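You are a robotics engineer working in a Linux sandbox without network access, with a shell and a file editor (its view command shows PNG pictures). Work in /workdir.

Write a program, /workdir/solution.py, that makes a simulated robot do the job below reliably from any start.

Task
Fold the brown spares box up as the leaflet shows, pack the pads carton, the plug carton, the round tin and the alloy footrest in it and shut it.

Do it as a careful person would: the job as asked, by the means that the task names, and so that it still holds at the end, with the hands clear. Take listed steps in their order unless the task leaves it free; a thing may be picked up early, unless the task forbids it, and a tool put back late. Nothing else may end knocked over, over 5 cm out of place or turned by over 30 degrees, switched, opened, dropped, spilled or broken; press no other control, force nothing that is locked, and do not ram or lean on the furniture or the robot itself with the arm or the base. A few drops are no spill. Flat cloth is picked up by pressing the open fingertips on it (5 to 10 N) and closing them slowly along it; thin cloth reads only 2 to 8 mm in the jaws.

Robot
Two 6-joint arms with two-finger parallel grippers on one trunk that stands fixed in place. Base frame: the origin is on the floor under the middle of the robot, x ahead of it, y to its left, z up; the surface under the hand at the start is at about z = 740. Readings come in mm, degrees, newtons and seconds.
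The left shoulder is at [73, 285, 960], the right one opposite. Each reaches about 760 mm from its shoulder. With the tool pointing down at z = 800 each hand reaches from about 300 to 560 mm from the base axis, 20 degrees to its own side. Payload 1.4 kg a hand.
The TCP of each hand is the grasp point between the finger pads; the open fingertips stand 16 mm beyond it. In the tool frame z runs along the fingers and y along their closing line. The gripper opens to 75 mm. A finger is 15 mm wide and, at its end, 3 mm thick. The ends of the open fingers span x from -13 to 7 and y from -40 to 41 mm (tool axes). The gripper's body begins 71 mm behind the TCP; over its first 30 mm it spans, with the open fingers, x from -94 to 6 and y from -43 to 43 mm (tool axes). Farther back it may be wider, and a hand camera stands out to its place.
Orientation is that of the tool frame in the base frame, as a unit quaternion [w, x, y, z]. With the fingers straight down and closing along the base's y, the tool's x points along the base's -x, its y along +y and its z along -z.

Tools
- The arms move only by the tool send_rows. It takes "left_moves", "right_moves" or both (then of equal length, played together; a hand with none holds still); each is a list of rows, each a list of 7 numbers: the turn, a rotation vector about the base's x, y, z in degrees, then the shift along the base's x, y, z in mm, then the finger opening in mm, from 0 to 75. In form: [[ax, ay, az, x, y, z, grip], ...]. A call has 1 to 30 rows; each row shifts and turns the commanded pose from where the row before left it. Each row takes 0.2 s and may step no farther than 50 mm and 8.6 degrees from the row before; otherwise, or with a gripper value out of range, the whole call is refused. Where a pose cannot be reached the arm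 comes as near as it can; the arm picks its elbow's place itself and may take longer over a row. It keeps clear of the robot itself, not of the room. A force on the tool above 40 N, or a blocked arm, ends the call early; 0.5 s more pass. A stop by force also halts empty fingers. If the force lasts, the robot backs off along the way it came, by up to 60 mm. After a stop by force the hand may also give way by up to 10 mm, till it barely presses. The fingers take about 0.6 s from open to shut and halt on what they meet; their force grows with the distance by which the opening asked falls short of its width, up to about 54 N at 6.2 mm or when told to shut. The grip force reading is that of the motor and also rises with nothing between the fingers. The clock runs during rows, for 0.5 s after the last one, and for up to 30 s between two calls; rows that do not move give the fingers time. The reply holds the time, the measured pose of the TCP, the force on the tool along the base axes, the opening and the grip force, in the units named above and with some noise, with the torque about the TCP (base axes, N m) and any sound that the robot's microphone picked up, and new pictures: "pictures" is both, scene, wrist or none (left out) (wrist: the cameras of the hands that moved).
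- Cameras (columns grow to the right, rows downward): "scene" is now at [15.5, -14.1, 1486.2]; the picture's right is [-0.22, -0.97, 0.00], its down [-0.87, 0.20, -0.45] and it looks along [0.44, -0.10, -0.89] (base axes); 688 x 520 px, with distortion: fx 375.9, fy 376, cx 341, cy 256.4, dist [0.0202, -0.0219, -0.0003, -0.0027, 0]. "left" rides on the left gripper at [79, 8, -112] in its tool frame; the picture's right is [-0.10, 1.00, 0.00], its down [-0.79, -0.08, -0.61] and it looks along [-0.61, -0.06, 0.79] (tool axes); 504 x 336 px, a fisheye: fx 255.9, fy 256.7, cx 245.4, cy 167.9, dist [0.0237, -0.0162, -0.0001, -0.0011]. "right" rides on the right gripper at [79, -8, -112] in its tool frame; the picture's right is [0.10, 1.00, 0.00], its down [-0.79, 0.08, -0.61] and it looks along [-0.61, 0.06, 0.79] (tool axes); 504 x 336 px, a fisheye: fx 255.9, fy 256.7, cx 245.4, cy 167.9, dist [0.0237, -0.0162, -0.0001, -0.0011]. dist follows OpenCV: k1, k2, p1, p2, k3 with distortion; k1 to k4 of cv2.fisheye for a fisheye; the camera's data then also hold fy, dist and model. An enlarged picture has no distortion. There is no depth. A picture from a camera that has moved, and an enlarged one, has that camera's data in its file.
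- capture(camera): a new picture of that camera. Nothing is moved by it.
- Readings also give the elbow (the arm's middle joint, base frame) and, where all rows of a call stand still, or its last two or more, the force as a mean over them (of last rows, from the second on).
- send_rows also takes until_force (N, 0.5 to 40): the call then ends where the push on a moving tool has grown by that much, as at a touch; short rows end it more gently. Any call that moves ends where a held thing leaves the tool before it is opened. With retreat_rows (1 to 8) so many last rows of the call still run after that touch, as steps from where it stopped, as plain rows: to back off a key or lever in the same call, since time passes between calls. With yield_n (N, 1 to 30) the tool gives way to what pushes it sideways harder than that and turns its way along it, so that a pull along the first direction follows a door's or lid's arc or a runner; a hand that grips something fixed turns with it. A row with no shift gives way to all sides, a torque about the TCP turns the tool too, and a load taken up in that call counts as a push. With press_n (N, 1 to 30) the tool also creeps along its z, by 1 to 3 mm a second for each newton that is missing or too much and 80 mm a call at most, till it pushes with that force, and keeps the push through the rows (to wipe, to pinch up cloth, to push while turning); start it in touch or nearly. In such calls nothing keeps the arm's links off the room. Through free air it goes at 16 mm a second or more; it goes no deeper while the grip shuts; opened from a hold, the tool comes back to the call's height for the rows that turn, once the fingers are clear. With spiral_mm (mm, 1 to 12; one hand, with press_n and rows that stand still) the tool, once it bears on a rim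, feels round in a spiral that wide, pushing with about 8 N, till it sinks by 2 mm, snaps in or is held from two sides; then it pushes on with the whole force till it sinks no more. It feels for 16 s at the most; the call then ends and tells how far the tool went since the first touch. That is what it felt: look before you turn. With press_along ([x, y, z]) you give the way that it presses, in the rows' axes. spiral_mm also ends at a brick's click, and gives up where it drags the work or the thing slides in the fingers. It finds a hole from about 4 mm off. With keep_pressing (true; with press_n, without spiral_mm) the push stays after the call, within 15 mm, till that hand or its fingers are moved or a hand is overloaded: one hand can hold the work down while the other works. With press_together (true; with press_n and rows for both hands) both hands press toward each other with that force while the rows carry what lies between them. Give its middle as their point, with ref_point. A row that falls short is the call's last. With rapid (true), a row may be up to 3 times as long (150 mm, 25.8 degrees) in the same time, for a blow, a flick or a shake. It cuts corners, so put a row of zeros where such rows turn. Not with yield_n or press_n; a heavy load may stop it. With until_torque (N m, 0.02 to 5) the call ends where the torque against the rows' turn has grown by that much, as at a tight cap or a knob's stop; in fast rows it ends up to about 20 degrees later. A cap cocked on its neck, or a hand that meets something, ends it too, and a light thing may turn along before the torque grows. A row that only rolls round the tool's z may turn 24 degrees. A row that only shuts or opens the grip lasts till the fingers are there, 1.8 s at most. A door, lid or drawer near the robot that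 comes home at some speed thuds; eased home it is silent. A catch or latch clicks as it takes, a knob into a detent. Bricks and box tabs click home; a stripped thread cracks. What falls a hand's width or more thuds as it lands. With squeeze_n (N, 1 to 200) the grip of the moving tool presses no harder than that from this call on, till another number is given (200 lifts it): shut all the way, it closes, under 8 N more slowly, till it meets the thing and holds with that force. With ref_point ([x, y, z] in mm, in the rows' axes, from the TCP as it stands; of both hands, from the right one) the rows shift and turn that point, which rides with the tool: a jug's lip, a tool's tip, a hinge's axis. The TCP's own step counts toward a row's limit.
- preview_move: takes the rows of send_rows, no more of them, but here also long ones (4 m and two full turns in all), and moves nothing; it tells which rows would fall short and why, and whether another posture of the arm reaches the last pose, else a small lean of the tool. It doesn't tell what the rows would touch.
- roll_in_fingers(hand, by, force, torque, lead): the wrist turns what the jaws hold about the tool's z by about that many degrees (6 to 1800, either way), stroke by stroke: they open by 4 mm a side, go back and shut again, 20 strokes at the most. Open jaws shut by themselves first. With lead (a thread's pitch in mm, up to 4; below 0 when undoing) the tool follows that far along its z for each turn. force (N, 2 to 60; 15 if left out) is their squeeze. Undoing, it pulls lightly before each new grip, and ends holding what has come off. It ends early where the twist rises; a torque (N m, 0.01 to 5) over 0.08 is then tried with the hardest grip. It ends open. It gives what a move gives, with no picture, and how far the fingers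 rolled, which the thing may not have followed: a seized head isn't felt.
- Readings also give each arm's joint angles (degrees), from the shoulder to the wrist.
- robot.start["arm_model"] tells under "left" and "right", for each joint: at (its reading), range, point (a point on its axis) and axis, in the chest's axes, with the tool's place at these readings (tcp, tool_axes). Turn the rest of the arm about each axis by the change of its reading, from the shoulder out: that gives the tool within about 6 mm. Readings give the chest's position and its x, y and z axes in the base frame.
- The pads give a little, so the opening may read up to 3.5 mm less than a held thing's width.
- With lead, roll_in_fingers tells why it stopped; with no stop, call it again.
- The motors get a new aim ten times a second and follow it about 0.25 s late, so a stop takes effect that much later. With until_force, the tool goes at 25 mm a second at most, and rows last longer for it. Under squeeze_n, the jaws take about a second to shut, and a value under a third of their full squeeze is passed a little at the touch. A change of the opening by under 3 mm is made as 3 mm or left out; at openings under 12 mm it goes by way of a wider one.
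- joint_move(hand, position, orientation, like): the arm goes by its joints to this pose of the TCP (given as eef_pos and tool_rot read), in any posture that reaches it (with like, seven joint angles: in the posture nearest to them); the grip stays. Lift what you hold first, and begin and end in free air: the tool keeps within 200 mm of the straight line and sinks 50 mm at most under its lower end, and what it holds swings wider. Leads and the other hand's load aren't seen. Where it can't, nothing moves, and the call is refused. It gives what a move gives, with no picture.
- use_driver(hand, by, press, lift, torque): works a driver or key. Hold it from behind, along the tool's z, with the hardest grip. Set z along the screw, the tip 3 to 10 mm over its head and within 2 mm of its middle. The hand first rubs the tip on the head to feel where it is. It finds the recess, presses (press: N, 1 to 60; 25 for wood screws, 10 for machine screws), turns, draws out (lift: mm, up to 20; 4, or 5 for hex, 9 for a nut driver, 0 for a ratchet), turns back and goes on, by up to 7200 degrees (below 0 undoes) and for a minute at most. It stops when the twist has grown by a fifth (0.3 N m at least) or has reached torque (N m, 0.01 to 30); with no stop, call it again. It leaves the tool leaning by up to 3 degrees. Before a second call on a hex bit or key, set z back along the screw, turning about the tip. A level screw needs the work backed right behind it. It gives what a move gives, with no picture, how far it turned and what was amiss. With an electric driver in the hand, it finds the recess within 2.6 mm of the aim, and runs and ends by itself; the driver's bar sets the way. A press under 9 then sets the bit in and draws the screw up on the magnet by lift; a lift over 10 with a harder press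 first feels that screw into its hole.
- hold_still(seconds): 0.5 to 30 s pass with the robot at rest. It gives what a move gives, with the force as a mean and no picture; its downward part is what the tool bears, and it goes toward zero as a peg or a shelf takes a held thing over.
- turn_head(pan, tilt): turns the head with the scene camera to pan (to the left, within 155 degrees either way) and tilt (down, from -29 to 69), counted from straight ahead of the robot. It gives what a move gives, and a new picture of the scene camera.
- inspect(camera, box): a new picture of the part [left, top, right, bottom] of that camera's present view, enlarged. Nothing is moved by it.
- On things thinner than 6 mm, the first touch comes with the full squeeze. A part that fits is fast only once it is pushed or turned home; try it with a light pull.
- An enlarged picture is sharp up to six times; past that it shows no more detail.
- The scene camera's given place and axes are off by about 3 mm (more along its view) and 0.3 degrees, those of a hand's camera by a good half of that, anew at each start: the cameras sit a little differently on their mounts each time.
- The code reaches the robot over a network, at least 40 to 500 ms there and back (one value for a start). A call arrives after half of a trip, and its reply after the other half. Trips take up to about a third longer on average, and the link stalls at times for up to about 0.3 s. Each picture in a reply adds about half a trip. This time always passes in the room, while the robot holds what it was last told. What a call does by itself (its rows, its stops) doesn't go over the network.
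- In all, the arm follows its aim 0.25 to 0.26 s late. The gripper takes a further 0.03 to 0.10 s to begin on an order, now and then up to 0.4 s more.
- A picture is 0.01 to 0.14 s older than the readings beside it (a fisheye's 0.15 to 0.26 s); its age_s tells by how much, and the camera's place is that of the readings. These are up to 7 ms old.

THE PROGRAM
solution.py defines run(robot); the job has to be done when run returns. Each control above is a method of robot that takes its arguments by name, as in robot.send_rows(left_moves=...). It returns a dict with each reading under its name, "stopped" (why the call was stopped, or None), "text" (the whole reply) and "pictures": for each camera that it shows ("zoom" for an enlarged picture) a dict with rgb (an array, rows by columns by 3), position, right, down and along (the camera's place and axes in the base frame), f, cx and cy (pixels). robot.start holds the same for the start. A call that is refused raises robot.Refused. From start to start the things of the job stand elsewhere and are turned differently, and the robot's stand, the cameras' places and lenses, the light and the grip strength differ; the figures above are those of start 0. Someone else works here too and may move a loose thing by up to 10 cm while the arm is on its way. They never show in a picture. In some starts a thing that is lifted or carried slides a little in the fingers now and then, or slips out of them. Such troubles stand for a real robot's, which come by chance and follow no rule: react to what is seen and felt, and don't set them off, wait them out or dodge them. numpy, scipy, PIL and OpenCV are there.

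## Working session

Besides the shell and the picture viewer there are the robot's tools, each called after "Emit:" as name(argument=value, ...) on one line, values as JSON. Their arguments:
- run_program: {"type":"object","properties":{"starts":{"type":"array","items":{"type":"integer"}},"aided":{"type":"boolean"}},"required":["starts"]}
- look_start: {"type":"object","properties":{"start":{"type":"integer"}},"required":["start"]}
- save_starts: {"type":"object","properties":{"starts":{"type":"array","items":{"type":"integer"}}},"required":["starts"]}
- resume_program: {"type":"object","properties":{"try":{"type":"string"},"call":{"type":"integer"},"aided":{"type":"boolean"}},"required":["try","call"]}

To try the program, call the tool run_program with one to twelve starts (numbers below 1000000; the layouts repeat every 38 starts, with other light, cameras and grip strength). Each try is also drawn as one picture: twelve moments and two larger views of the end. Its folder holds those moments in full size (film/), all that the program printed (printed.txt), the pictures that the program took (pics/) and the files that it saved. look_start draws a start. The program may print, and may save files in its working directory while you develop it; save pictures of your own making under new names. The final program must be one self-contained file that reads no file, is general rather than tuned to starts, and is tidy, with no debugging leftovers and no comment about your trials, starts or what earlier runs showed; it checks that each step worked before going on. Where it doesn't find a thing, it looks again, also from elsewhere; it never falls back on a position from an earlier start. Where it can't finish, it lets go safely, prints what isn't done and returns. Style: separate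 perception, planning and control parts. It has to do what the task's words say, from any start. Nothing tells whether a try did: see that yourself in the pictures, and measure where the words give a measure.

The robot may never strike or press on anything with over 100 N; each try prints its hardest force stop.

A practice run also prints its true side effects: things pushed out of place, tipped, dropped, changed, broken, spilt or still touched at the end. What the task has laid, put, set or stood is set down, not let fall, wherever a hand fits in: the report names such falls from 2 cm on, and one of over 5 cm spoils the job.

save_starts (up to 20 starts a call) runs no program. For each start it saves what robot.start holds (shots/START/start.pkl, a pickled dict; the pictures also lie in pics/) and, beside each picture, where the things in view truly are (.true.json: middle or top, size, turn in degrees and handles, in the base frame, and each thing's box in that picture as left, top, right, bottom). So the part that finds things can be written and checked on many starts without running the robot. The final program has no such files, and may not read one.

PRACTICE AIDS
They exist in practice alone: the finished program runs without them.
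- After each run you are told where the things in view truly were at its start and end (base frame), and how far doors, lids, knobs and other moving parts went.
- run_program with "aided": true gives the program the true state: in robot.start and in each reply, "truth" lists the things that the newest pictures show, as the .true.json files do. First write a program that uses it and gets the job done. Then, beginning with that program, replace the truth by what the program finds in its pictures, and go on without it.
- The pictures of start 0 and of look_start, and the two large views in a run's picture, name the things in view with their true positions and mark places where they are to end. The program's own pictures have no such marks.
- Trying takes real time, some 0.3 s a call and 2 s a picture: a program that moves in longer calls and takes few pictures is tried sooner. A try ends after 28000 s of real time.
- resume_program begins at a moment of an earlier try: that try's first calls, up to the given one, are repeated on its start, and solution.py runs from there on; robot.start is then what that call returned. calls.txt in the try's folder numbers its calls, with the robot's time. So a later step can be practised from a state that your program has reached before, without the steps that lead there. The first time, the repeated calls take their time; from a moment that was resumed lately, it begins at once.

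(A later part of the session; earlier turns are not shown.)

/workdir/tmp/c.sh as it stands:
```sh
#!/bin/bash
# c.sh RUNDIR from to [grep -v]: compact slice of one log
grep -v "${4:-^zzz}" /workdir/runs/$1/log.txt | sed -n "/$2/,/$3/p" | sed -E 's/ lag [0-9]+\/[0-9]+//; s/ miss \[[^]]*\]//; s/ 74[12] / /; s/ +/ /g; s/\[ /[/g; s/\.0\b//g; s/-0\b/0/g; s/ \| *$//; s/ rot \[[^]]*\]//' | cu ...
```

Emit:
run_program(starts=[23,0,1,11,9,28,12,3,24,17], aided=true)

```text
start 23: the program ran to its end; ended at 1660 s after 667 calls; force stops 3, the hardest at 40 N; side effects: none; picture: runs/056_start23/film.png
truly, at the start (base frame, mm): brown spares box middle [452.0, 61.0, 741.0], turned -5.0 degrees; pads carton middle [259.0, -254.0, 750.0], turned 86.0 degrees; brown spares box inside top [452.0, 62.0, 743.0], turned -5.0 degrees; plug carton middle [587.0, -304.0, 750.0], turned -89.0 degrees; round tin middle [416.0, -264.0, 750.0], turned -146.0 degrees; alloy footrest middle [343.0, -297.0, 750.0], turned -91.0 degrees; brown spares box left front ear middle [325.0, -42.0, 741.0], turned to -0.0 degrees (shut 90.0, open 0.0); brown spares box left side middle [334.0, 70.0, 741.0], turned to 0.0 degrees (shut 90.0, open 0.0); brown spares box front wall middle [443.0, -52.0, 741.0], turned to -0.0 degrees (shut 90.0, open 0.0); brown spares box wall top middle [440.0, -82.0, 741.0], turned to -0.0 degrees (shut 90.0, open 0.0); brown spares box left back ear middle [344.0, 182.0, 741.0], turned to 0.0 degrees (shut 90.0, open 0.0); brown spares box inner wall middle [438.0, -111.0, 741.0], turned to -0.0 degrees (shut 90.0, open 0.0); brown spares box back wall middle [461.0, 173.0, 741.0], turned to -0.0 degrees (shut 90.0, open 0.0);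 brown spares box right front ear middle [560.0, -61.0, 741.0], turned to -0.0 degrees (shut 90.0, open 0.0); brown spares box right side middle [570.0, 51.0, 741.0], turned to 0.0 degrees (shut 90.0, open 0.0); brown spares box left lid wing middle [363.0, 293.0, 741.0], turned to 0.0 degrees (shut 90.0, open 0.0)
truly, at the end (base frame, mm): brown spares box middle [389.0, -122.0, 741.0], turned 1.0 degrees; pads carton middle [385.0, -88.0, 753.0], turned 91.0 degrees; brown spares box inside top [389.0, -120.0, 743.0], turned 1.0 degrees; plug carton middle [437.0, -117.0, 753.0], turned 90.0 degrees; round tin middle [378.0, -156.0, 753.0], turned -61.0 degrees; alloy footrest middle [332.0, -116.0, 753.0], turned -90.0 degrees; brown spares box left front ear middle [328.0, -207.0, 768.0], turned to 89.6 degrees (shut 90.0, open 0.0); brown spares box wall top middle [391.0, -205.0, 795.0], turned to 87.8 degrees (shut 90.0, open 0.0); brown spares box front wall middle [391.0, -209.0, 768.0], turned to 89.5 degrees (shut 90.0, open 0.0); brown spares box inner wall middle [391.0, -201.0, 769.0], turned to 91.4 degrees (shut 90.0, open 0.0); brown spares box left side middle [297.0, -124.0, 768.0], turned to 89.1 degrees (shut 90.0, open 0.0)
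truly, parts that move: brown spares box left front ear turns from 90 (shut) to 0 (open) degrees: -0 at the start, -19.1 to 150.4 on the way, 89.6 at the end; brown spares box left side turns from 90 (shut) to 0 (open) degrees: 0 at the start, 0 to 145.5 on the way, 89.1 at the end; brown spares box front wall turns from 90 (shut) to 0 (open) degrees: -0 at the start, -0.5 to 95.7 on the way, 89.5 at the end; brown spares box wall top turns from 90 (shut) to 0 (open) degrees: -0 at the start, -0.9 to 89.3 on the way, 87.8 at the end; brown spares box left back ear turns from 90 (shut) to 0 (open) degrees: 0 at the start, -19.2 to 172 on the way, 92.9 at the end; brown spares box inner wall turns from 90 (shut) to 0 (open) degrees: -0 at the start, -0 to 123.2 on the way, 91.4 at the end; brown spares box back wall turns from 90 (shut) to 0 (open) degrees: -0 at the start, -1 to 90.7 on the way, 90.5 at the end; brown spares box right front ear turns from 90 (shut) to 0 (open) degrees: -0 at the start, -23 to 149.8 on the way, 89.6 at the end
Trouble: the front wall has not locked
Trouble: the front wall has not locked
Trouble: the lid does not stay shut
Trouble: the left arm cannot reach [444. -77. 925.]
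Trouble: the left arm cannot reach [444. -77. 925.]

start 0: the program ran to its end; ended at 966 s after 418 calls; force stops 2, the hardest at 40 N; side effects: none; picture: runs/056_start0/film.png
truly, at the start (base frame, mm): brown spares box middle [319.0, 23.0, 741.0], turned 41.0 degrees; pads carton middle [398.0, -225.0, 750.0], turned 61.0 degrees; brown spares box inside top [318.0, 25.0, 743.0], turned 41.0 degrees; plug carton middle [610.0, -132.0, 750.0], turned 32.0 degrees; round tin middle [360.0, -388.0, 750.0], turned -67.0 degrees; alloy footrest middle [300.0, -242.0, 750.0], turned -61.0 degrees; brown spares box left side middle [229.0, -53.0, 741.0], turned to 0.0 degrees (shut 90.0, open 0.0); brown spares box back wall middle [245.0, 109.0, 741.0], turned to -0.0 degrees (shut 90.0, open 0.0); brown spares box left back ear middle [156.0, 32.0, 741.0], turned to 0.0 degrees (shut 90.0, open 0.0); brown spares box front wall middle [392.0, -63.0, 741.0], turned to -0.0 degrees (shut 90.0, open 0.0); brown spares box right side middle [409.0, 100.0, 741.0], turned to -0.0 degrees (shut 90.0, open 0.0); brown spares box left front ear middle [302.0, -139.0, 741.0], turned to -0.0 degrees (shut 90.0, open 0.0); brown spares box wall top middle [412.0, -86.0, 741.0], turned to -0.0 degrees (shut 90.0, open 0.0); brown spares box right back ear middle [335.0, 186.0, 741.0], turned to 0.0 degrees (shut 90.0, open 0.0); brown spares box lid middle [175.0, 192.0, 741.0], turned to -0.0 degrees (shut 90.0, open 0.0); brown spares box inner wall middle [431.0, -108.0, 741.0], turned to -0.0 degrees (shut 90.0, open 0.0)
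truly, at the end (base frame, mm): brown spares box middle [360.0, 17.0, 742.0], turned 2.0 degrees; pads carton middle [333.0, -291.0, 750.0], turned 90.0 degrees; brown spares box inside top [360.0, 18.0, 743.0], turned 2.0 degrees; plug carton middle [272.0, -399.0, 750.0], turned -92.0 degrees; round tin middle [360.0, -388.0, 750.0], turned -67.0 degrees; alloy footrest middle [270.0, -302.0, 750.0], turned 89.0 degrees; brown spares box lid flap middle [347.0, 341.0, 742.0], turned to 0.0 degrees (shut 90.0, open 0.0); brown spares box left lid wing middle [243.0, 237.0, 742.0], turned to 0.3 degrees (shut 90.0, open 0.0); brown spares box lid middle [351.0, 238.0, 741.0], turned to -0.0 degrees (shut 90.0, open 0.0); brown spares box inner wall middle [367.0, -148.0, 760.0], turned to 45.0 degrees (shut 90.0, open 0.0); brown spares box right lid wing middle [458.0, 246.0, 742.0], turned to 1.1 degrees (shut 90.0, open 0.0); brown spares box left front ear middle [258.0, -100.0, 764.0], turned to -3.5 degrees (shut 90.0, open 0.0)
truly, parts that move: brown spares box left side turns from 90 (shut) to 0 (open) degrees: 0 at the start, 0 to 144.1 on the way, 60 at the end; brown spares box back wall turns from 90 (shut) to 0 (open) degrees: -0 at the start, -0.9 to 1.4 on the way, 0 at the end; brown spares box left back ear turns from 90 (shut) to 0 (open) degrees: 0 at the start, -14.6 to 172 on the way, 94.3 at the end; brown spares box front wall turns from 90 (shut) to 0 (open) degrees: -0 at the start, -0.6 to 1 on the way, -0 at the end; brown spares box right side turns from 90 (shut) to 0 (open) degrees: -0 at the start, -0 to 148.1 on the way, 83.1 at the end; brown spares box left front ear turns from 90 (shut) to 0 (open) degrees: -0 at the start, -14.6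 to 0.9 on the way, -3.5 at the end; brown spares box wall top turns from 90 (shut) to 0 (open) degrees: -0 at the start, -0.9 to 5.4 on the way, 0.4 at the end; brown spares box right back ear turns from 90 (shut) to 0 (open) degrees: 0 at the start, -27.6 to 172 on the way, 93.4 at the end
Trouble: the near_front ear does not stay in
Trouble: the near_front ear does not stay in
Trouble: the near_front ear does not stay in

start 1: the program ran to its end; ended at 1491 s after 722 calls; force stops 5, the hardest at 40 N; side effects: none; picture: runs/056_start1/film.png
truly, at the start (base frame, mm): brown spares box middle [373.0, 203.0, 741.0], turned -22.0 degrees; pads carton middle [283.0, -154.0, 750.0], turned -109.0 degrees; brown spares box inside top [373.0, 205.0, 743.0], turned -22.0 degrees; plug carton middle [363.0, -99.0, 750.0], turned 102.0 degrees; round tin middle [488.0, -113.0, 750.0], turned -23.0 degrees; alloy footrest middle [423.0, -63.0, 750.0], turned -99.0 degrees; brown spares box front wall middle [330.0, 98.0, 741.0], turned to -0.0 degrees (shut 90.0, open 0.0); brown spares box left front ear middle [221.0, 143.0, 741.0], turned to -0.0 degrees (shut 90.0, open 0.0); brown spares box wall top middle [319.0, 71.0, 741.0], turned to -0.0 degrees (shut 90.0, open 0.0); brown spares box left side middle [263.0, 248.0, 741.0], turned to 0.0 degrees (shut 90.0, open 0.0); brown spares box inner wall middle [308.0, 43.0, 741.0], turned to -0.0 degrees (shut 90.0, open 0.0); brown spares box right front ear middle [440.0, 55.0, 741.0], turned to -0.0 degrees (shut 90.0, open 0.0); brown spares box right side middle [482.0, 159.0, 741.0], turned to 0.0 degrees (shut 90.0, open 0.0); brown spares box back wall middle [415.0, 308.0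, 741.0], turned to -0.0 degrees (shut 90.0, open 0.0); brown spares box left back ear middle [305.0, 352.0, 741.0], turned to 0.0 degrees (shut 90.0, open 0.0); brown spares box right back ear middle [524.0, 264.0, 741.0], turned to 0.0 degrees (shut 90.0, open 0.0)
truly, at the end (base frame, mm): brown spares box middle [392.0, -123.0, 741.0], turned -2.0 degrees; pads carton middle [395.0, -86.0, 753.0], turned 87.0 degrees; brown spares box inside top [392.0, -122.0, 743.0], turned -2.0 degrees; plug carton middle [448.0, -119.0, 753.0], turned 86.0 degrees; round tin middle [391.0, -165.0, 753.0], turned 114.0 degrees; alloy footrest middle [338.0, -123.0, 753.0], turned 88.0 degrees; brown spares box left front ear middle [327.0, -205.0, 768.0], turned to 89.6 degrees (shut 90.0, open 0.0); brown spares box wall top middle [389.0, -207.0, 795.0], turned to 88.4 degrees (shut 90.0, open 0.0); brown spares box front wall middle [389.0, -210.0, 768.0], turned to 89.5 degrees (shut 90.0, open 0.0); brown spares box inner wall middle [389.0, -203.0, 769.0], turned to 90.8 degrees (shut 90.0, open 0.0); brown spares box left side middle [300.0, -120.0, 768.0], turned to 89.2 degrees (shut 90.0, open 0.0)
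truly, parts that move: brown spares box front wall turns from 90 (shut) to 0 (open) degrees: -0 at the start, -0.5 to 91.9 on the way, 89.5 at the end; brown spares box left front ear turns from 90 (shut) to 0 (open) degrees: -0 at the start, -15.8 to 150.3 on the way, 89.6 at the end; brown spares box wall top turns from 90 (shut) to 0 (open) degrees: -0 at the start, -0.9 to 90.2 on the way, 88.4 at the end; brown spares box left side turns from 90 (shut) to 0 (open) degrees: 0 at the start, 0 to 144.5 on the way, 89.2 at the end; brown spares box inner wall turns from 90 (shut) to 0 (open) degrees: -0 at the start, -0 to 124.7 on the way, 90.8 at the end; brown spares box right front ear turns from 90 (shut) to 0 (open) degrees: -0 at the start, -26.3 to 149.9 on the way, 82.4 at the end; brown spares box right side turns from 90 (shut) to 0 (open) degrees: 0 at the start, 0 to 147.8 on the way, 89.2 at the end; brown spares box back wall turns from 90 (shut) to 0 (open) degrees: -0 at the start, -1.1 to 90.6 on the way, 89.5 at the end
Trouble: the front wall has not locked
Trouble: the lid does not stay shut
Trouble: the left arm cannot reach [453. -75. 925.]
Trouble: the left arm cannot reach [453. -75. 925.]

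start 11: the program ran to its end; ended at 864 s after 370 calls; force stops 0; side effects: none; picture: runs/056_start11/film.png
truly, at the start (base frame, mm): brown spares box middle [463.0, 238.0, 741.0], turned 21.0 degrees; pads carton middle [438.0, -195.0, 750.0], turned 180.0 degrees; brown spares box inside top [463.0, 240.0, 743.0], turned 21.0 degrees; plug carton middle [588.0, -53.0, 750.0], turned -23.0 degrees; round tin middle [432.0, -44.0, 750.0], turned -45.0 degrees; alloy footrest middle [694.0, -62.0, 750.0], turned 122.0 degrees; brown spares box left side middle [353.0, 195.0, 741.0], turned to 0.0 degrees (shut 90.0, open 0.0); brown spares box left front ear middle [394.0, 91.0, 741.0], turned to -0.0 degrees (shut 90.0, open 0.0); brown spares box left back ear middle [312.0, 300.0, 741.0], turned to 0.0 degrees (shut 90.0, open 0.0); brown spares box front wall middle [504.0, 132.0, 741.0], turned to -0.0 degrees (shut 90.0, open 0.0); brown spares box wall top middle [515.0, 105.0, 741.0], turned to -0.0 degrees (shut 90.0, open 0.0); brown spares box back wall middle [422.0, 344.0, 741.0], turned to -0.0 degrees (shut 90.0, open 0.0); brown spares box inner wall middle [526.0, 77.0, 741.0], turned to -0.0 degrees (shut 90.0, open 0.0); brown spares box left lid wing middle [282.0, 409.0, 741.0], turned to 0.0 degrees (shut 90.0, open 0.0); brown spares box right side middle [573.0, 281.0, 741.0], turned to -0.0 degrees (shut 90.0, open 0.0); brown spares box lid middle [383.0, 444.0, 741.0], turned to -0.0 degrees (shut 90.0, open 0.0)
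truly, at the end (base frame, mm): brown spares box middle [371.0, 25.0, 741.0], turned 1.0 degrees; pads carton middle [359.0, -309.0, 750.0], turned -90.0 degrees; brown spares box inside top [371.0, 27.0, 743.0], turned 1.0 degrees; plug carton middle [502.0, -301.0, 750.0], turned -90.0 degrees; round tin middle [442.0, -308.0, 750.0], turned 0.0 degrees; alloy footrest middle [547.0, -305.0, 750.0], turned 89.0 degrees; brown spares box lid flap middle [366.0, 350.0, 742.0], turned to 0.0 degrees (shut 90.0, open 0.0); brown spares box left lid wing middle [260.0, 248.0, 741.0], turned to -0.0 degrees (shut 90.0, open 0.0); brown spares box lid middle [368.0, 246.0, 741.0], turned to -0.0 degrees (shut 90.0, open 0.0); brown spares box right lid wing middle [475.0, 252.0, 742.0], turned to 0.1 degrees (shut 90.0, open 0.0); brown spares box inner wall middle [374.0, -139.0, 761.0], turned to 46.1 degrees (shut 90.0, open 0.0)
truly, parts that move: brown spares box left side turns from 90 (shut) to 0 (open) degrees: 0 at the start, 0 to 144.4 on the way, 62.6 at the end; brown spares box left front ear turns from 90 (shut) to 0 (open) degrees: -0 at the start, -15.8 to 0.2 on the way, -3 at the end; brown spares box left back ear turns from 90 (shut) to 0 (open) degrees: 0 at the start, -15.9 to 172 on the way, 94.4 at the end; brown spares box front wall turns from 90 (shut) to 0 (open) degrees: -0 at the start, -0.2 to 0.9 on the way, 0 at the end; brown spares box wall top turns from 90 (shut) to 0 (open) degrees: -0 at the start, -0.3 to 5.8 on the way, 0.4 at the end; brown spares box back wall turns from 90 (shut) to 0 (open) degrees: -0 at the start, -0.6 to 0.2 on the way, 0 at the end; brown spares box inner wall turns from 90 (shut) to 0 (open) degrees: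 -0 at the start, -0 to 88.1 on the way, 46.1 at the end; brown spares box left lid wing turns from 90 (shut) to 0 (open) degrees: 0 at the start, 0 to 0 on the way, -0 at the end
Trouble: the near_front ear does not stay in
Trouble: the near_front ear does not stay in
Trouble: the near_front ear does not stay in

start 9: the program ran to its end; ended at 162 s after 74 calls; force stops 0; side effects: none; picture: runs/056_start9/film.png
truly, at the start (base frame, mm): brown spares box middle [323.0, 225.0, 741.0], turned 34.0 degrees; pads carton middle [515.0, -135.0, 750.0], turned 49.0 degrees; brown spares box inside top [322.0, 226.0, 743.0], turned 34.0 degrees; plug carton middle [357.0, -74.0, 750.0], turned -63.0 degrees; round tin middle [190.0, -83.0, 750.0], turned 75.0 degrees; alloy footrest middle [267.0, -331.0, 750.0], turned 43.0 degrees; brown spares box left front ear middle [289.0, 65.0, 741.0], turned to -0.0 degrees (shut 90.0, open 0.0); brown spares box front wall middle [387.0, 131.0, 741.0], turned to -0.0 degrees (shut 90.0, open 0.0); brown spares box wall top middle [404.0, 107.0, 741.0], turned to -0.0 degrees (shut 90.0, open 0.0); brown spares box left side middle [225.0, 158.0, 741.0], turned to 0.0 degrees (shut 90.0, open 0.0); brown spares box inner wall middle [420.0, 83.0, 741.0], turned to -0.0 degrees (shut 90.0, open 0.0); brown spares box right front ear middle [484.0, 199.0, 741.0], turned to -0.0 degrees (shut 90.0, open 0.0); brown spares box left back ear middle [162.0, 251.0, 741.0], turned to 0.0 degrees (shut 90.0, open 0.0); brown spares box right side middle [420.0, 292.0, 741.0], turned to -0.0 degrees (shut 90.0, open 0.0); brown spares box back wall middle [259.0, 318.0, 741.0], turned to -0.0 degrees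 (shut 90.0, open 0.0); brown spares box right back ear middle [357.0, 384.0, 741.0], turned to 0.0 degrees (shut 90.0, open 0.0)
truly, at the end (base frame, mm): brown spares box middle [323.0, 225.0, 741.0], turned 34.0 degrees; pads carton middle [515.0, -135.0, 750.0], turned 49.0 degrees; brown spares box inside top [322.0, 226.0, 743.0], turned 34.0 degrees; plug carton middle [357.0, -74.0, 750.0], turned -63.0 degrees; round tin middle [190.0, -83.0, 750.0], turned 75.0 degrees; alloy footrest middle [275.0, -303.0, 750.0], turned 91.0 degrees; brown spares box right lid wing middle [285.0, 471.0, 741.0], turned to 0.0 degrees (shut 90.0, open 0.0); brown spares box lid flap middle [140.0, 493.0, 741.0], turned to 0.0 degrees (shut 90.0, open 0.0); brown spares box lid middle [198.0, 408.0, 741.0], turned to -0.0 degrees (shut 90.0, open 0.0); brown spares box right back ear middle [357.0, 384.0, 741.0], turned to 0.0 degrees (shut 90.0, open 0.0); brown spares box back wall middle [259.0, 318.0, 741.0], turned to -0.0 degrees (shut 90.0, open 0.0); brown spares box left lid wing middle [107.0, 350.0, 741.0], turned to 0.0 degrees (shut 90.0, open 0.0); brown spares box right side middle [420.0, 292.0, 741.0], turned to -0.0 degrees (shut 90.0, open 0.0); brown spares box left back ear middle [162.0, 251.0, 741.0], turned to 0.0 degrees (shut 90.0, open 0.0); brown spares box left side middle [225.0, 158.0, 741.0], turned to 0.0 degrees (shut 90.0, open 0.0)
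truly, parts that move: brown spares box left front ear turns from 90 (shut) to 0 (open) degrees: -0 at the start, -0 to -0 on the way, -0 at the end; brown spares box front wall turns from 90 (shut) to 0 (open) degrees: -0 at the start, -0 to -0 on the way, -0 at the end; brown spares box wall top turns from 90 (shut) to 0 (open) degrees: -0 at the start, -0 to -0 on the way, -0 at the end; brown spares box left side turns from 90 (shut) to 0 (open) degrees: 0 at the start, 0 to 0 on the way, 0 at the end; brown spares box inner wall turns from 90 (shut) to 0 (open) degrees: -0 at the start, -0 to -0 on the way, -0 at the end; brown spares box right front ear turns from 90 (shut) to 0 (open) degrees: -0 at the start, -0 to -0 on the way, -0 at the end; brown spares box left back ear turns from 90 (shut) to 0 (open) degrees: 0 at the start, 0 to 0 on the way, 0 at the end; brown spares box right side turns from 90 (shut) to 0 (open) degrees: -0 at the start, -0 to -0 on the way, -0 at the end
Trouble: the right arm was stopped on its way
Trouble: the right arm was stopped on its way
Trouble: the right arm was stopped on its way

start 28: the program ran to its end; ended at 958 s after 431 calls; force stops 1, the hardest at 40 N; side effects: none; picture: runs/056_start28/film.png
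truly, at the start (base frame, mm): brown spares box middle [264.0, 195.0, 741.0], turned -35.0 degrees; pads carton middle [368.0, -101.0, 750.0], turned -39.0 degrees; brown spares box inside top [265.0, 197.0, 743.0], turned -35.0 degrees; plug carton middle [370.0, -209.0, 750.0], turned -57.0 degrees; round tin middle [284.0, -224.0, 750.0], turned 143.0 degrees; alloy footrest middle [498.0, -225.0, 750.0], turned 60.0 degrees; brown spares box right front ear middle [297.0, 36.0, 741.0], turned to -0.0 degrees (shut 90.0, open 0.0); brown spares box front wall middle [199.0, 102.0, 741.0], turned to -0.0 degrees (shut 90.0, open 0.0); brown spares box wall top middle [182.0, 78.0, 741.0], turned to -0.0 degrees (shut 90.0, open 0.0); brown spares box inner wall middle [165.0, 53.0, 741.0], turned to -0.0 degrees (shut 90.0, open 0.0); brown spares box right side middle [361.0, 128.0, 741.0], turned to 0.0 degrees (shut 90.0, open 0.0); brown spares box left side middle [167.0, 263.0, 741.0], turned to 0.0 degrees (shut 90.0, open 0.0); brown spares box right back ear middle [425.0, 220.0, 741.0], turned to 0.0 degrees (shut 90.0, open 0.0); brown spares box back wall middle [328.0, 288.0, 741.0], turned to -0.0 degrees (shut 90.0, open 0.0); brown spares box left back ear middle [231.0, 355.0, 741.0], turned to 0.0 degrees (shut 90.0, open 0.0); leaflet middle [624.0, 150.0, 873.0], turned -93.0 degrees
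truly, at the end (base frame, mm): brown spares box middle [378.0, 21.0, 741.0], turned 0.0 degrees; pads carton middle [276.0, -402.0, 750.0], turned -90.0 degrees; brown spares box inside top [378.0, 23.0, 743.0], turned 0.0 degrees; plug carton middle [336.0, -304.0, 750.0], turned 90.0 degrees; round tin middle [278.0, -305.0, 750.0], turned -175.0 degrees; alloy footrest middle [385.0, -305.0, 750.0], turned 91.0 degrees; brown spares box lid flap middle [375.0, 346.0, 742.0], turned to 0.1 degrees (shut 90.0, open 0.0); brown spares box left lid wing middle [268.0, 245.0, 742.0], turned to 0.4 degrees (shut 90.0, open 0.0); brown spares box lid middle [376.0, 242.0, 741.0], turned to -0.0 degrees (shut 90.0, open 0.0); brown spares box inner wall middle [380.0, -144.0, 760.0], turned to 45.0 degrees (shut 90.0, open 0.0)
truly, parts that move: brown spares box right front ear turns from 90 (shut) to 0 (open) degrees: -0 at the start, -26.3 to 148.7 on the way, 74.6 at the end; brown spares box front wall turns from 90 (shut) to 0 (open) degrees: -0 at the start, -0.8 to 0.8 on the way, 0 at the end; brown spares box wall top turns from 90 (shut) to 0 (open) degrees: -0 at the start, -1.1 to 5.8 on the way, 0.5 at the end; brown spares box inner wall turns from 90 (shut) to 0 (open) degrees: -0 at the start, -0 to 86 on the way, 45 at the end; brown spares box right side turns from 90 (shut) to 0 (open) degrees: 0 at the start, 0 to 147.8 on the way, 82.1 at the end; brown spares box left side turns from 90 (shut) to 0 (open) degrees: 0 at the start, 0 to 144.4 on the way, 63.3 at the end; brown spares box right back ear turns from 90 (shut) to 0 (open) degrees: 0 at the start, -26.5 to 172.1 on the way, 94.5 at the end; brown spares box back wall turns from 90 (shut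) to 0 (open) degrees: -0 at the start, -1.2 to 0.2 on the way, 0 at the end
Trouble: the near_front ear does not stay in
Trouble: the near_front ear does not stay in
Trouble: the near_front ear does not stay in

start 12: the program ran to its end; ended at 1595 s after 743 calls; force stops 5, the hardest at 40 N; side effects: none; picture: runs/056_start12/film.png
truly, at the start (base frame, mm): brown spares box middle [294.0, 140.0, 741.0], turned 7.0 degrees; pads carton middle [371.0, -294.0, 750.0], turned -49.0 degrees; brown spares box inside top [294.0, 142.0, 743.0], turned 7.0 degrees; plug carton middle [308.0, -140.0, 750.0], turned 78.0 degrees; round tin middle [384.0, -160.0, 750.0], turned -23.0 degrees; alloy footrest middle [477.0, -71.0, 750.0], turned 111.0 degrees; brown spares box front wall middle [309.0, 27.0, 741.0], turned to -0.0 degrees (shut 90.0, open 0.0); brown spares box right side middle [411.0, 155.0, 741.0], turned to 0.0 degrees (shut 90.0, open 0.0); brown spares box back wall middle [280.0, 252.0, 741.0], turned to -0.0 degrees (shut 90.0, open 0.0); brown spares box wall top middle [312.0, -2.0, 741.0], turned to -0.0 degrees (shut 90.0, open 0.0); brown spares box left side middle [177.0, 125.0, 741.0], turned to 0.0 degrees (shut 90.0, open 0.0); brown spares box inner wall middle [316.0, -31.0, 741.0], turned to -0.0 degrees (shut 90.0, open 0.0); brown spares box right front ear middle [425.0, 43.0, 741.0], turned to -0.0 degrees (shut 90.0, open 0.0); brown spares box right back ear middle [397.0, 266.0, 741.0], turned to 0.0 degrees (shut 90.0, open 0.0); brown spares box left front ear middle [191.0, 13.0, 741.0], turned to -0.0 degrees (shut 90.0, open 0.0); brown spares box left back ear middle [163.0, 236.0,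 741.0], turned to 0.0 degrees (shut 90.0, open 0.0)
truly, at the end (base frame, mm): brown spares box middle [397.0, -83.0, 741.0], turned -6.0 degrees; pads carton middle [393.0, -54.0, 753.0], turned -98.0 degrees; brown spares box inside top [397.0, -82.0, 743.0], turned -6.0 degrees; plug carton middle [443.0, -88.0, 753.0], turned 83.0 degrees; round tin middle [384.0, -121.0, 753.0], turned 80.0 degrees; alloy footrest middle [339.0, -67.0, 753.0], turned 83.0 degrees; brown spares box lid flap middle [428.0, 186.0, 876.0], turned to 58.8 degrees (shut 90.0, open 0.0); brown spares box wall top middle [388.0, -166.0, 795.0], turned to 88.6 degrees (shut 90.0, open 0.0); brown spares box front wall middle [387.0, -170.0, 768.0], turned to 89.5 degrees (shut 90.0, open 0.0); brown spares box inner wall middle [388.0, -163.0, 769.0], turned to 90.7 degrees (shut 90.0, open 0.0); brown spares box left lid wing middle [334.0, 119.0, 831.0], turned to 94.5 degrees (shut 90.0, open 0.0)
truly, parts that move: brown spares box front wall turns from 90 (shut) to 0 (open) degrees: -0 at the start, -0.5 to 91.4 on the way, 89.5 at the end; brown spares box right side turns from 90 (shut) to 0 (open) degrees: 0 at the start, 0 to 148.3 on the way, 89.8 at the end; brown spares box back wall turns from 90 (shut) to 0 (open) degrees: -0 at the start, -1.4 to 90.5 on the way, 31.2 at the end; brown spares box wall top turns from 90 (shut) to 0 (open) degrees: -0 at the start, -0.9 to 89.1 on the way, 88.6 at the end; brown spares box left side turns from 90 (shut) to 0 (open) degrees: 0 at the start, 0 to 144.2 on the way, 89.1 at the end; brown spares box inner wall turns from 90 (shut) to 0 (open) degrees: -0 at the start, -0 to 123.3 on the way, 90.7 at the end; brown spares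 box right front ear turns from 90 (shut) to 0 (open) degrees: -0 at the start, -27.6 to 150.1 on the way, 89.6 at the end; brown spares box right back ear turns from 90 (shut) to 0 (open) degrees: 0 at the start, -27.7 to 172.1 on the way, 100.5 at the end
Trouble: the far_back ear has not gone flat
Trouble: the far_back ear has not gone flat
Trouble: the front wall has not locked
Trouble: the box is not seen clearly
Trouble: the left arm cannot reach [459. -42. 925.]
Trouble: the left arm cannot reach [459. -42. 925.]
Trouble: the left arm cannot reach [459. -42. 925.]

start 3: the program ran to its end; ended at 832 s after 349 calls; force stops 0; side effects: none; picture: runs/056_start3/film.png
truly, at the start (base frame, mm): brown spares box middle [324.0, 182.0, 741.0], turned 18.0 degrees; pads carton middle [223.0, -91.0, 750.0], turned -31.0 degrees; brown spares box inside top [323.0, 184.0, 743.0], turned 18.0 degrees; plug carton middle [388.0, -351.0, 750.0], turned 80.0 degrees; round tin middle [346.0, -237.0, 750.0], turned -93.0 degrees; alloy footrest middle [509.0, -5.0, 750.0], turned -169.0 degrees; brown spares box front wall middle [358.0, 74.0, 741.0], turned to -0.0 degrees (shut 90.0, open 0.0); brown spares box wall top middle [367.0, 46.0, 741.0], turned to -0.0 degrees (shut 90.0, open 0.0); brown spares box inner wall middle [376.0, 18.0, 741.0], turned to -0.0 degrees (shut 90.0, open 0.0); brown spares box left front ear middle [245.0, 39.0, 741.0], turned to -0.0 degrees (shut 90.0, open 0.0); brown spares box left side middle [211.0, 146.0, 741.0], turned to 0.0 degrees (shut 90.0, open 0.0); brown spares box right front ear middle [470.0, 111.0, 741.0], turned to -0.0 degrees (shut 90.0, open 0.0); brown spares box right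 side middle [436.0, 218.0, 741.0], turned to 0.0 degrees (shut 90.0, open 0.0); brown spares box back wall middle [289.0, 290.0, 741.0], turned to -0.0 degrees (shut 90.0, open 0.0); brown spares box left back ear middle [177.0, 253.0, 741.0], turned to 0.0 degrees (shut 90.0, open 0.0); brown spares box right back ear middle [402.0, 325.0, 741.0], turned to 0.0 degrees (shut 90.0, open 0.0)
truly, at the end (base frame, mm): brown spares box middle [376.0, 31.0, 741.0], turned 3.0 degrees; pads carton middle [284.0, -304.0, 750.0], turned -60.0 degrees; brown spares box inside top [376.0, 32.0, 743.0], turned 3.0 degrees; plug carton middle [388.0, -351.0, 750.0], turned 80.0 degrees; round tin middle [280.0, -409.0, 750.0], turned -47.0 degrees; alloy footrest middle [460.0, -298.0, 750.0], turned -90.0 degrees; brown spares box lid flap middle [357.0, 355.0, 742.0], turned to 0.0 degrees (shut 90.0, open 0.0); brown spares box left lid wing middle [255.0, 249.0, 742.0], turned to 0.5 degrees (shut 90.0, open 0.0); brown spares box lid middle [363.0, 251.0, 741.0], turned to -0.0 degrees (shut 90.0, open 0.0); brown spares box right lid wing middle [470.0, 261.0, 742.0], turned to 0.5 degrees (shut 90.0, open 0.0); brown spares box inner wall middle [386.0, -133.0, 761.0], turned to 43.3 degrees (shut 90.0, open 0.0)
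truly, parts that move: brown spares box front wall turns from 90 (shut) to 0 (open) degrees: -0 at the start, -1 to 1 on the way, 0 at the end; brown spares box wall top turns from 90 (shut) to 0 (open) degrees: -0 at the start, -0.7 to 8.9 on the way, 4.4 at the end; brown spares box inner wall turns from 90 (shut) to 0 (open) degrees: -0 at the start, -0 to 82.8 on the way, 43.3 at the end; brown spares box left front ear turns from 90 (shut) to 0 (open) degrees: -0 at the start, -15.9 to 0.8 on the way, -4.3 at the end; brown spares box left side turns from 90 (shut) to 0 (open) degrees: 0 at the start, 0 to 144.3 on the way, 62.2 at the end; brown spares box right front ear turns from 90 (shut) to 0 (open) degrees: -0 at the start, -26.2 to 149.6 on the way, 74.9 at the end; brown spares box right side turns from 90 (shut) to 0 (open) degrees: 0 at the start, 0 to 147.6 on the way, 83.1 at the end; brown spares box back wall turns from 90 (shut) to 0 (open) degrees: -0 at the start, -1.1 to 0.8 on the way, 0 at the end
Trouble: the near_front ear does not stay in
Trouble: the near_front ear does not stay in
Trouble: the near_front ear does not stay in

start 24: the program ran to its end; ended at 1106 s after 498 calls; force stops 2, the hardest at 40 N; side effects: none; picture: runs/056_start24/film.png
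truly, at the start (base frame, mm): brown spares box middle [375.0, 233.0, 741.0], turned 8.0 degrees; pads carton middle [489.0, -15.0, 750.0], turned -113.0 degrees; brown spares box inside top [375.0, 234.0, 743.0], turned 8.0 degrees; plug carton middle [653.0, 35.0, 750.0], turned -157.0 degrees; round tin middle [514.0, -170.0, 750.0], turned 168.0 degrees; alloy footrest middle [355.0, -126.0, 750.0], turned 119.0 degrees; brown spares box left front ear middle [273.0, 106.0, 741.0], turned to -0.0 degrees (shut 90.0, open 0.0); brown spares box left side middle [258.0, 217.0, 741.0], turned to -0.0 degrees (shut 90.0, open 0.0); brown spares box front wall middle [390.0, 120.0, 741.0], turned to -0.0 degrees (shut 90.0, open 0.0); brown spares box wall top middle [394.0, 91.0, 741.0], turned to -0.0 degrees (shut 90.0, open 0.0); brown spares box inner wall middle [398.0, 62.0, 741.0], turned to -0.0 degrees (shut 90.0, open 0.0); brown spares box left back ear middle [243.0, 329.0, 741.0], turned to 0.0 degrees (shut 90.0, open 0.0); brown spares box right front ear middle [507.0, 137.0, 741.0], turned to -0.0 degrees (shut 90.0, open 0.0); brown spares box back wall middle [360.0, 345.0, 741.0], turned to -0.0 degrees (shut 90.0, open 0.0); brown spares box right side middle [492.0, 248.0, 741.0], turned to 0.0 degrees (shut 90.0, open 0.0); brown spares box right back ear middle [477.0, 360.0, 741.0], turned to 0.0 degrees (shut 90.0, open 0.0)
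truly, at the end (base frame, mm): brown spares box middle [372.0, 10.0, 741.0], turned 3.0 degrees; pads carton middle [413.0, -303.0, 750.0], turned 90.0 degrees; brown spares box inside top [371.0, 12.0, 743.0], turned 3.0 degrees; plug carton middle [473.0, -318.0, 750.0], turned 93.0 degrees; round tin middle [340.0, -302.0, 750.0], turned -150.0 degrees; alloy footrest middle [279.0, -305.0, 750.0], turned 90.0 degrees; brown spares box lid flap middle [353.0, 335.0, 742.0], turned to 0.1 degrees (shut 90.0, open 0.0); brown spares box left lid wing middle [251.0, 229.0, 742.0], turned to 0.1 degrees (shut 90.0, open 0.0); brown spares box lid middle [359.0, 231.0, 741.0], turned to -0.0 degrees (shut 90.0, open 0.0); brown spares box inner wall middle [380.0, -129.0, 774.0], turned to 89.4 degrees (shut 90.0, open 0.0); brown spares box right lid wing middle [466.0, 241.0, 742.0], turned to 0.1 degrees (shut 90.0, open 0.0)
truly, parts that move: brown spares box left front ear turns from 90 (shut) to 0 (open) degrees: -0 at the start, -17.4 to 150.1 on the way, 78.6 at the end; brown spares box left side turns from 90 (shut) to 0 (open) degrees: -0 at the start, -0 to 145 on the way, 64.9 at the end; brown spares box front wall turns from 90 (shut) to 0 (open) degrees: -0 at the start, -1 to 34.3 on the way, 6.2 at the end; brown spares box wall top turns from 90 (shut) to 0 (open) degrees: -0 at the start, -0.5 to 22.3 on the way, 7.8 at the end; brown spares box inner wall turns from 90 (shut) to 0 (open) degrees: -0 at the start, -0 to 154.7 on the way, 89.4 at the end; brown spares box left back ear turns from 90 (shut) to 0 (open) degrees: 0 at the start, -17.6 to 172 on the way, 84.3 at the end; brown spares box right front ear turns from 90 (shut) to 0 (open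) degrees: -0 at the start, -27.4 to 149.8 on the way, 61.3 at the end; brown spares box back wall turns from 90 (shut) to 0 (open) degrees: -0 at the start, -0.6 to 0.5 on the way, 0 at the end
Trouble: the near_back ear has not gone flat
Trouble: the far_back ear has not gone flat
Trouble: the front wall has not locked
Trouble: the front wall has not locked
Trouble: the front wall has not locked

start 17: the program ran to its end; ended at 865 s after 402 calls; force stops 0; side effects: none; picture: runs/056_start17/film.png
truly, at the start (base frame, mm): brown spares box middle [477.0, 208.0, 741.0], turned -29.0 degrees; pads carton middle [471.0, -54.0, 750.0], turned -72.0 degrees; brown spares box inside top [477.0, 209.0, 743.0], turned -29.0 degrees; plug carton middle [433.0, -215.0, 750.0], turned -10.0 degrees; round tin middle [339.0, -184.0, 750.0], turned -19.0 degrees; alloy footrest middle [565.0, -193.0, 750.0], turned -24.0 degrees; brown spares box left front ear middle [319.0, 167.0, 741.0], turned to -0.0 degrees (shut 90.0, open 0.0); brown spares box left side middle [373.0, 265.0, 741.0], turned to 0.0 degrees (shut 90.0, open 0.0); brown spares box front wall middle [421.0, 109.0, 741.0], turned to -0.0 degrees (shut 90.0, open 0.0); brown spares box wall top middle [407.0, 83.0, 741.0], turned to -0.0 degrees (shut 90.0, open 0.0); brown spares box inner wall middle [392.0, 57.0, 741.0], turned to -0.0 degrees (shut 90.0, open 0.0); brown spares box left back ear middle [428.0, 363.0, 741.0], turned to 0.0 degrees (shut 90.0, open 0.0); brown spares box back wall middle [532.0, 306.0, 741.0], turned to -0.0 degrees (shut 90.0, open 0.0); brown spares box right front ear middle [525.0, 52.0, 741.0], turned to -0.0 degrees (shut 90.0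, open 0.0); brown spares box right side middle [580.0, 150.0, 741.0], turned to 0.0 degrees (shut 90.0, open 0.0); brown spares box right back ear middle [634.0, 248.0, 741.0], turned to 0.0 degrees (shut 90.0, open 0.0)
truly, at the end (base frame, mm): brown spares box middle [477.0, 208.0, 741.0], turned -29.0 degrees; pads carton middle [471.0, -54.0, 750.0], turned -72.0 degrees; brown spares box inside top [477.0, 209.0, 743.0], turned -29.0 degrees; plug carton middle [433.0, -215.0, 750.0], turned -10.0 degrees; round tin middle [289.0, -302.0, 750.0], turned -29.0 degrees; alloy footrest middle [565.0, -193.0, 750.0], turned -24.0 degrees; brown spares box left back ear middle [428.0, 363.0, 741.0], turned to 0.0 degrees (shut 90.0, open 0.0); brown spares box left lid wing middle [492.0, 456.0, 741.0], turned to 0.0 degrees (shut 90.0, open 0.0); brown spares box left side middle [373.0, 265.0, 741.0], turned to 0.0 degrees (shut 90.0, open 0.0); brown spares box back wall middle [532.0, 306.0, 741.0], turned to -0.0 degrees (shut 90.0, open 0.0); brown spares box lid middle [584.0, 401.0, 741.0], turned to 0.0 degrees (shut 90.0, open 0.0); brown spares box left front ear middle [319.0, 167.0, 741.0], turned to -0.0 degrees (shut 90.0, open 0.0)
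truly, parts that move: brown spares box left front ear turns from 90 (shut) to 0 (open) degrees: -0 at the start, -0 to -0 on the way, -0 at the end; brown spares box left side turns from 90 (shut) to 0 (open) degrees: 0 at the start, 0 to 0 on the way, 0 at the end; brown spares box front wall turns from 90 (shut) to 0 (open) degrees: -0 at the start, -0 to -0 on the way, -0 at the end; brown spares box wall top turns from 90 (shut) to 0 (open) degrees: -0 at the start, -0 to -0 on the way, -0 at the end; brown spares box inner wall turns from 90 (shut) to 0 (open) degrees: -0 at the start, -0 to -0 on the way, -0 at the end; brown spares box left back ear turns from 90 (shut) to 0 (open) degrees: 0 at the start, 0 to 0 on the way, 0 at the end; brown spares box back wall turns from 90 (shut) to 0 (open) degrees: -0 at the start, -0 to -0 on the way, -0 at the end; brown spares box right front ear turns from 90 (shut) to 0 (open) degrees: -0 at the start, -0 to -0 on the way, -0 at the end
Trouble: the bench cannot be cleared
Trouble: the bench cannot be cleared
Trouble: the bench cannot be cleared
```

```bash
cd /workdir; for s in 23 1; do echo "== $s"; tmp/c.sh 056_start$s "STEP raise the back" "TROUBLE" "find\|weak\|drag\|transfer\|down r\|got r\|set r\|CHECK" | cut -c1-175 | head -56; done
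```

```text
== 23
STEP raise the back wall 1385.8
[1394.9] hold r g 0 gF 44 tip [-21 -20 -1] off [-1 0 -3] F [0 -5 18]
 look l True #555 n 114 sup 0.90 box 381 -85 2.3 (387 -83 2) flap 64(59)
[1405.9] got flap l g 2.1 gF 58 tip [2 314 21] off [2 2 0] F [-6 1 5] | flap=64 
[1409.9] lifted l g 2.1 gF 58 tip [-1 202 199] off [-1 2 3] F [-6 8 -4] | lid=12 
[1415.5] let go | (387 -80 2 0) flap=60 back=14 
 look l True #561 n 110 sup 0.87 box 379 -83 2.1 (387 -80 2) back 14(14)
[1425] upright l g 0 gF 43 tip [375 -24 890] off [-2 -2 1] F [-7 5 1] | lid=18 
[1433.1] back | lid=4 
 look HEAD True #571 n 214 sup 0.78 box 382 -79 2.1 (387 -80 2) back 37(14)
STEP pack the pads carton 1439.7
 look r True #573 n 46 sup 0.71 box 383 -78 2 (387 -80 2) 
pack pads carton off 3.2 [-6. 31. 3.]
STEP pack the plug carton 1473.2
 look r True #584 n 53 sup 0.80 box 381 -78 2.3 (387 -80 2) 
pack plug carton off 6.3 [47. 0. 3.]
STEP pack the round tin 1503.3
 look r True #595 n 54 sup 0.84 box 381 -77 2.1 (387 -80 2) 
pack round tin off 5.3 [-10. -38. 3.]
STEP pack the alloy footrest 1531.1
 look r True #606 n 54 sup 0.83 box 381 -78 2 (387 -80 2) 
pack alloy footrest off 3.6 [-55. 6. 3.]
STEP shut the lid 1557.7
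 look HEAD True #618 n 220 sup 0.81 box 382 -79 2 (387 -80 2) back 35(34) lid 1(4)
 look l True #620 n 124 sup 0.92 box 386 -80 2.1 (387 -80 2) 
 look r True #623 n 154 sup 0.94 box 382 -83 2.1 (387 -80 2) 
[1592.2] hold r g 0 gF 43 tip [-4 -70 53] off [-4 2 -4] F [-5 -2 13]
[1598.3] half l g 0 gF 43 tip [-58 -1 97] off [1 -1 -5] F [-8 6 2] | lid=56 back=91 
[1604.3] follow [0 0 0] l g 0 gF 43 tip [1 23 79] off [1 5 -5] F [-9 7 1] | lid=70 
[1605.6] follow [0 -1 0] l g 0 gF 44 tip [1 22 80] off [1 4 -4] F [-7 8 1]
[1605.6] low l g 0 gF 44 tip [-67 -1 81] off [4 -1 -5] F [-7 8 1]
[1608.8] flap r g 0 gF 42 tip [23 -1 62] off [1 -1 -2] F [6 -1 -2]
[1610.4] flap r g 0 gF 43 tip [7 -1 62] off [-1 -1 -2] F [7 -2 -3]
[1612] flap r g 0 gF 43 tip [0 -2 61] off [3 -2 -3] F [2 -4 -3] | flap=71 
[1613.7] flap r g 0 gF 43 tip [-6 -1 59] off [8 -1 -5] F [-4 -6 -2] | lid=68 flap=81 
[1615.3] follow [0 0 0] r g 0 gF 42 tip [-1 -82 58] off [-1 -7 -5] F [-3 -6 -3] | flap=83 
[1616.9] follow [0 1 1] r g 0 gF 43 tip [-2 -80 58] off [-1 -5 -5] F [-4 -6 -4] | flap=86 
[1616.9] flap r g 0 gF 43 tip [-9 -2 59] off [5 -2 -5] F [-4 -6 -4]
[1619.8] in 71 l g 0 gF 43 tip [-67 -1 83] off [7 -1 5] F [-6 8 8] | flap=88 
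[1621.4] in 76 l g 0 gF 43 tip [-67 -1 83] off [9 -1 11] F [4 4 14]
[1623] in 81 l g 0 gF 42 tip [-68 -1 80] off [9 -1 15] F [-1 6 15] | flap=75 
[1624.9] out r g 0 gF 43 tip [32 -1 70] off [0 0 0] F [0 -1 2] | lid=86 flap=39 STOP row 5 (left hand): F 40 N
[1626.5] home 7 l g 0 gF 0 tip [-74 -2 58] off [2 -2 3] F [3 0 12] | flap=24 
[1628.8] home 7 l g 0 gF 0 tip [-116 -2 58] off [14 -2 2] F [-5 8 12] | (389 -122 2 0) pads(385 -88 753 91 0) plug(437 -117 753 90 0) tin(378 -156 753 -61 0) rest(332 -11
[1630.4] home 12 l g 0 gF 0 tip [-116 -2 56] off [14 -2 1] F [1 3 16] | lid=88 flap=14 
[1633.2] shut | flap=36 lid=84 
 look HEAD True #655 n 112 sup 0.72 box 384 -124 1.5 (389 -122 1) flap 90(36)
 overhang 136
 look HEAD True #659 n 151 sup 0.68 box 384 -123 1.5 (389 -122 1) back 52(90) lid 44(84) flap 62(36)
TROUBLE the lid does not stay shut
== 1
STEP raise the back wall 1240.8
[1248.2] hold r g 0 gF 41 tip [-21 -25 3] off [-1 -5 0] F [-2 -4 18]
 look l True #602 n 85 sup 0.70 box 390 -89 -3.4 (389 -88 0) flap 46(58) near_wing 73(95) far 73(89) far_front 104(82)
[1262.2] got flap l g 2.3 gF 54 tip [-2 320 14] off [-2 2 -3] F [0 1 3] | flap=47 
[1265.9] lifted l g 2.3 gF 54 tip [-2 208 199] off [-2 3 0] F [-6 6 -6] | (387 -85 1 0) flap=43 lid=12 back=48 
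[1270.5] let go | (390 -83 -1 0) flap=53 back=14 lid=-1 
 look l True #608 n 132 sup 0.87 box 390 -82 -1.5 (390 -83 -1) back 13(14) near 73(89) near_wing 73(95) far_front 120(82)
[1284.8] upright l g 0 gF 40 tip [392 -23 893] off [0 -2 4] F [-4 4 2] | lid=15 
[1291.3] back | near_back=90 lid=0 
 look HEAD True #618 n 229 sup 0.83 box 389 -81 -1.3 (390 -83 -1) back 33(14) near 74(89) near_wing 73(94) far_front 120(82)
STEP pack the pads carton 1296.9
 look r True #620 n 52 sup 0.73 box 394 -79 -1.5 (390 -83 -1) near 74(89) near_wing 73(94) far_front 120(82)
pack pads carton off 7.7 [-5. 34. 3.]
pack pads carton off 6.5 [-7. 37. 3.]
STEP pack the plug carton 1345.6
 look r True #640 n 62 sup 0.87 box 394 -79 -1.4 (389 -83 -1) near 74(89) near_wing 73(94) far_front 120(82)
pack plug carton off 4.1 [50. 4. 3.]
STEP pack the round tin 1369.8
 look r True #651 n 60 sup 0.87 box 396 -80 -1.3 (391 -83 -2) near 74(89) near_wing 73(94) far_front 120(82)
pack round tin off 1.4 [-4. -41. 3.]
STEP pack the alloy footrest 1394.1
 look r True #662 n 60 sup 0.87 box 396 -80 -1.5 (391 -83 -2) near 74(89) near_wing 73(94) far_front 120(82)
pack alloy footrest off 6.3 [-59. -1. 3.]
STEP shut the lid 1417.1
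 look HEAD True #674 n 219 sup 0.80 box 390 -81 -1.5 (391 -83 -2) back 31(31) lid 0(-1) near 74(89) near_wing 73(94) far_front 120(82)
 look l True #676 n 118 sup 0.92 box 397 -78 -1.2 (391 -83 -2) near 74(89) near_wing 73(94) far_front 120(82)
 look r True #679 n 152 sup 0.79 box 391 -83 -1.5 (391 -83 -2) near 74(89) near_wing 74(94) far_front 120(82)
[1444.3] hold r g 0 gF 37 tip [-4 -70 55] off [-4 3 -3] F [-5 -2 13] | rest(337 -83 753 88 0) near_front=91 
[1450.2] half l g 0 gF 40 tip [-55 4 96] off [4 4 -5] F [-8 7 2] | lid=50 back=90 
[1454.8] follow [0 0 0] l g 0 gF 40 tip [-4 23 77] off [-4 5 -7] F [-6 6 1] | lid=66 
[1455.8] follow [0 0 1] l g 0 gF 40 tip [-4 23 78] off [-4 5 -6] F [-8 7 0]
[1455.8] low l g 0 gF 40 tip [-66 4 79] off [5 4 -6] F [-8 7 0]
[1457.4] flap r g 0 gF 38 tip [22 -2 63] off [0 -2 -1] F [2 -1 -2]
[1458.6] flap r g 0 gF 38 tip [6 -3 63] off [-2 -3 -1] F [-2 -3 -2]
[1459.8] flap r g 0 gF 38 tip [4 -4 60] off [7 -4 -4] F [-6 -6 -2] | flap=59 
[1461] flap r g 0 gF 37 tip [-4 -4 55] off [10 -4 -9] F [-6 -8 0] | flap=74 
[1462.1] follow [0 0 0] r g 0 gF 37 tip [-4 -85 54] off [-4 -10 -9] F [-7 -9 0]
[1463.3] follow [0 2 2] r g 0 gF 38 tip [-1 -81 57] off [-1 -6 -6] F [-5 -8 0] | (392 -79 -1 0) pads(395 -41 753 88 0) plug(448 -75 753 86 0) tin(391 -121 753 114 0) rest
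[1463.3] flap r g 0 gF 38 tip [-8 -1 58] off [6 -1 -6] F [-5 -8 0]
[1464.7] in 71 l g 0 gF 40 tip [-64 4 76] off [10 4 -2] F [-5 7 8]
[1465.9] in 76 l g 0 gF 40 tip [-64 4 75] off [11 4 4] F [2 3 13]
[1467.1] in 81 l g 0 gF 40 tip [-65 4 73] off [12 4 8] F [2 5 15] | lid=69 flap=69 
[1468.7] out r g 0 gF 37 tip [42 1 77] off [2 1 2] F [-1 1 -3] | lid=86 flap=36 
[1469.7] home 7 l g 0 gF 40 tip [-69 3 52] off [7 3 -4] F [2 1 11] | flap=28 top=89 
[1471.6] home 7 l g 0 gF 40 tip [-113 1 52] off [17 1 -4] F [-7 9 9] | (392 -123 -2 0) pads(395 -85 753 87 0) plug(448 -119 753 86 0) tin(391 -165 753 114 0) rest(338 -12
[1472.8] home 12 l g 0 gF 40 tip [-113 2 51] off [17 2 -5] F [-3 6 14]
[1475.3] shut | flap=50 lid=79 
 look HEAD False #711 n 79 sup 0.60 box 391 -121 -1.8 (392 -123 -2) flap 90(50) near 75(89) far_front 120(82)
 overhang 139
 look HEAD True #714 n 161 sup 0.80 box 390 -119 -1.7 (392 -123 -2) back 53(90) lid 45(79) near 75(89) near_wing 74(94) far_front 120(82)
TROUBLE the lid does not stay shut
```

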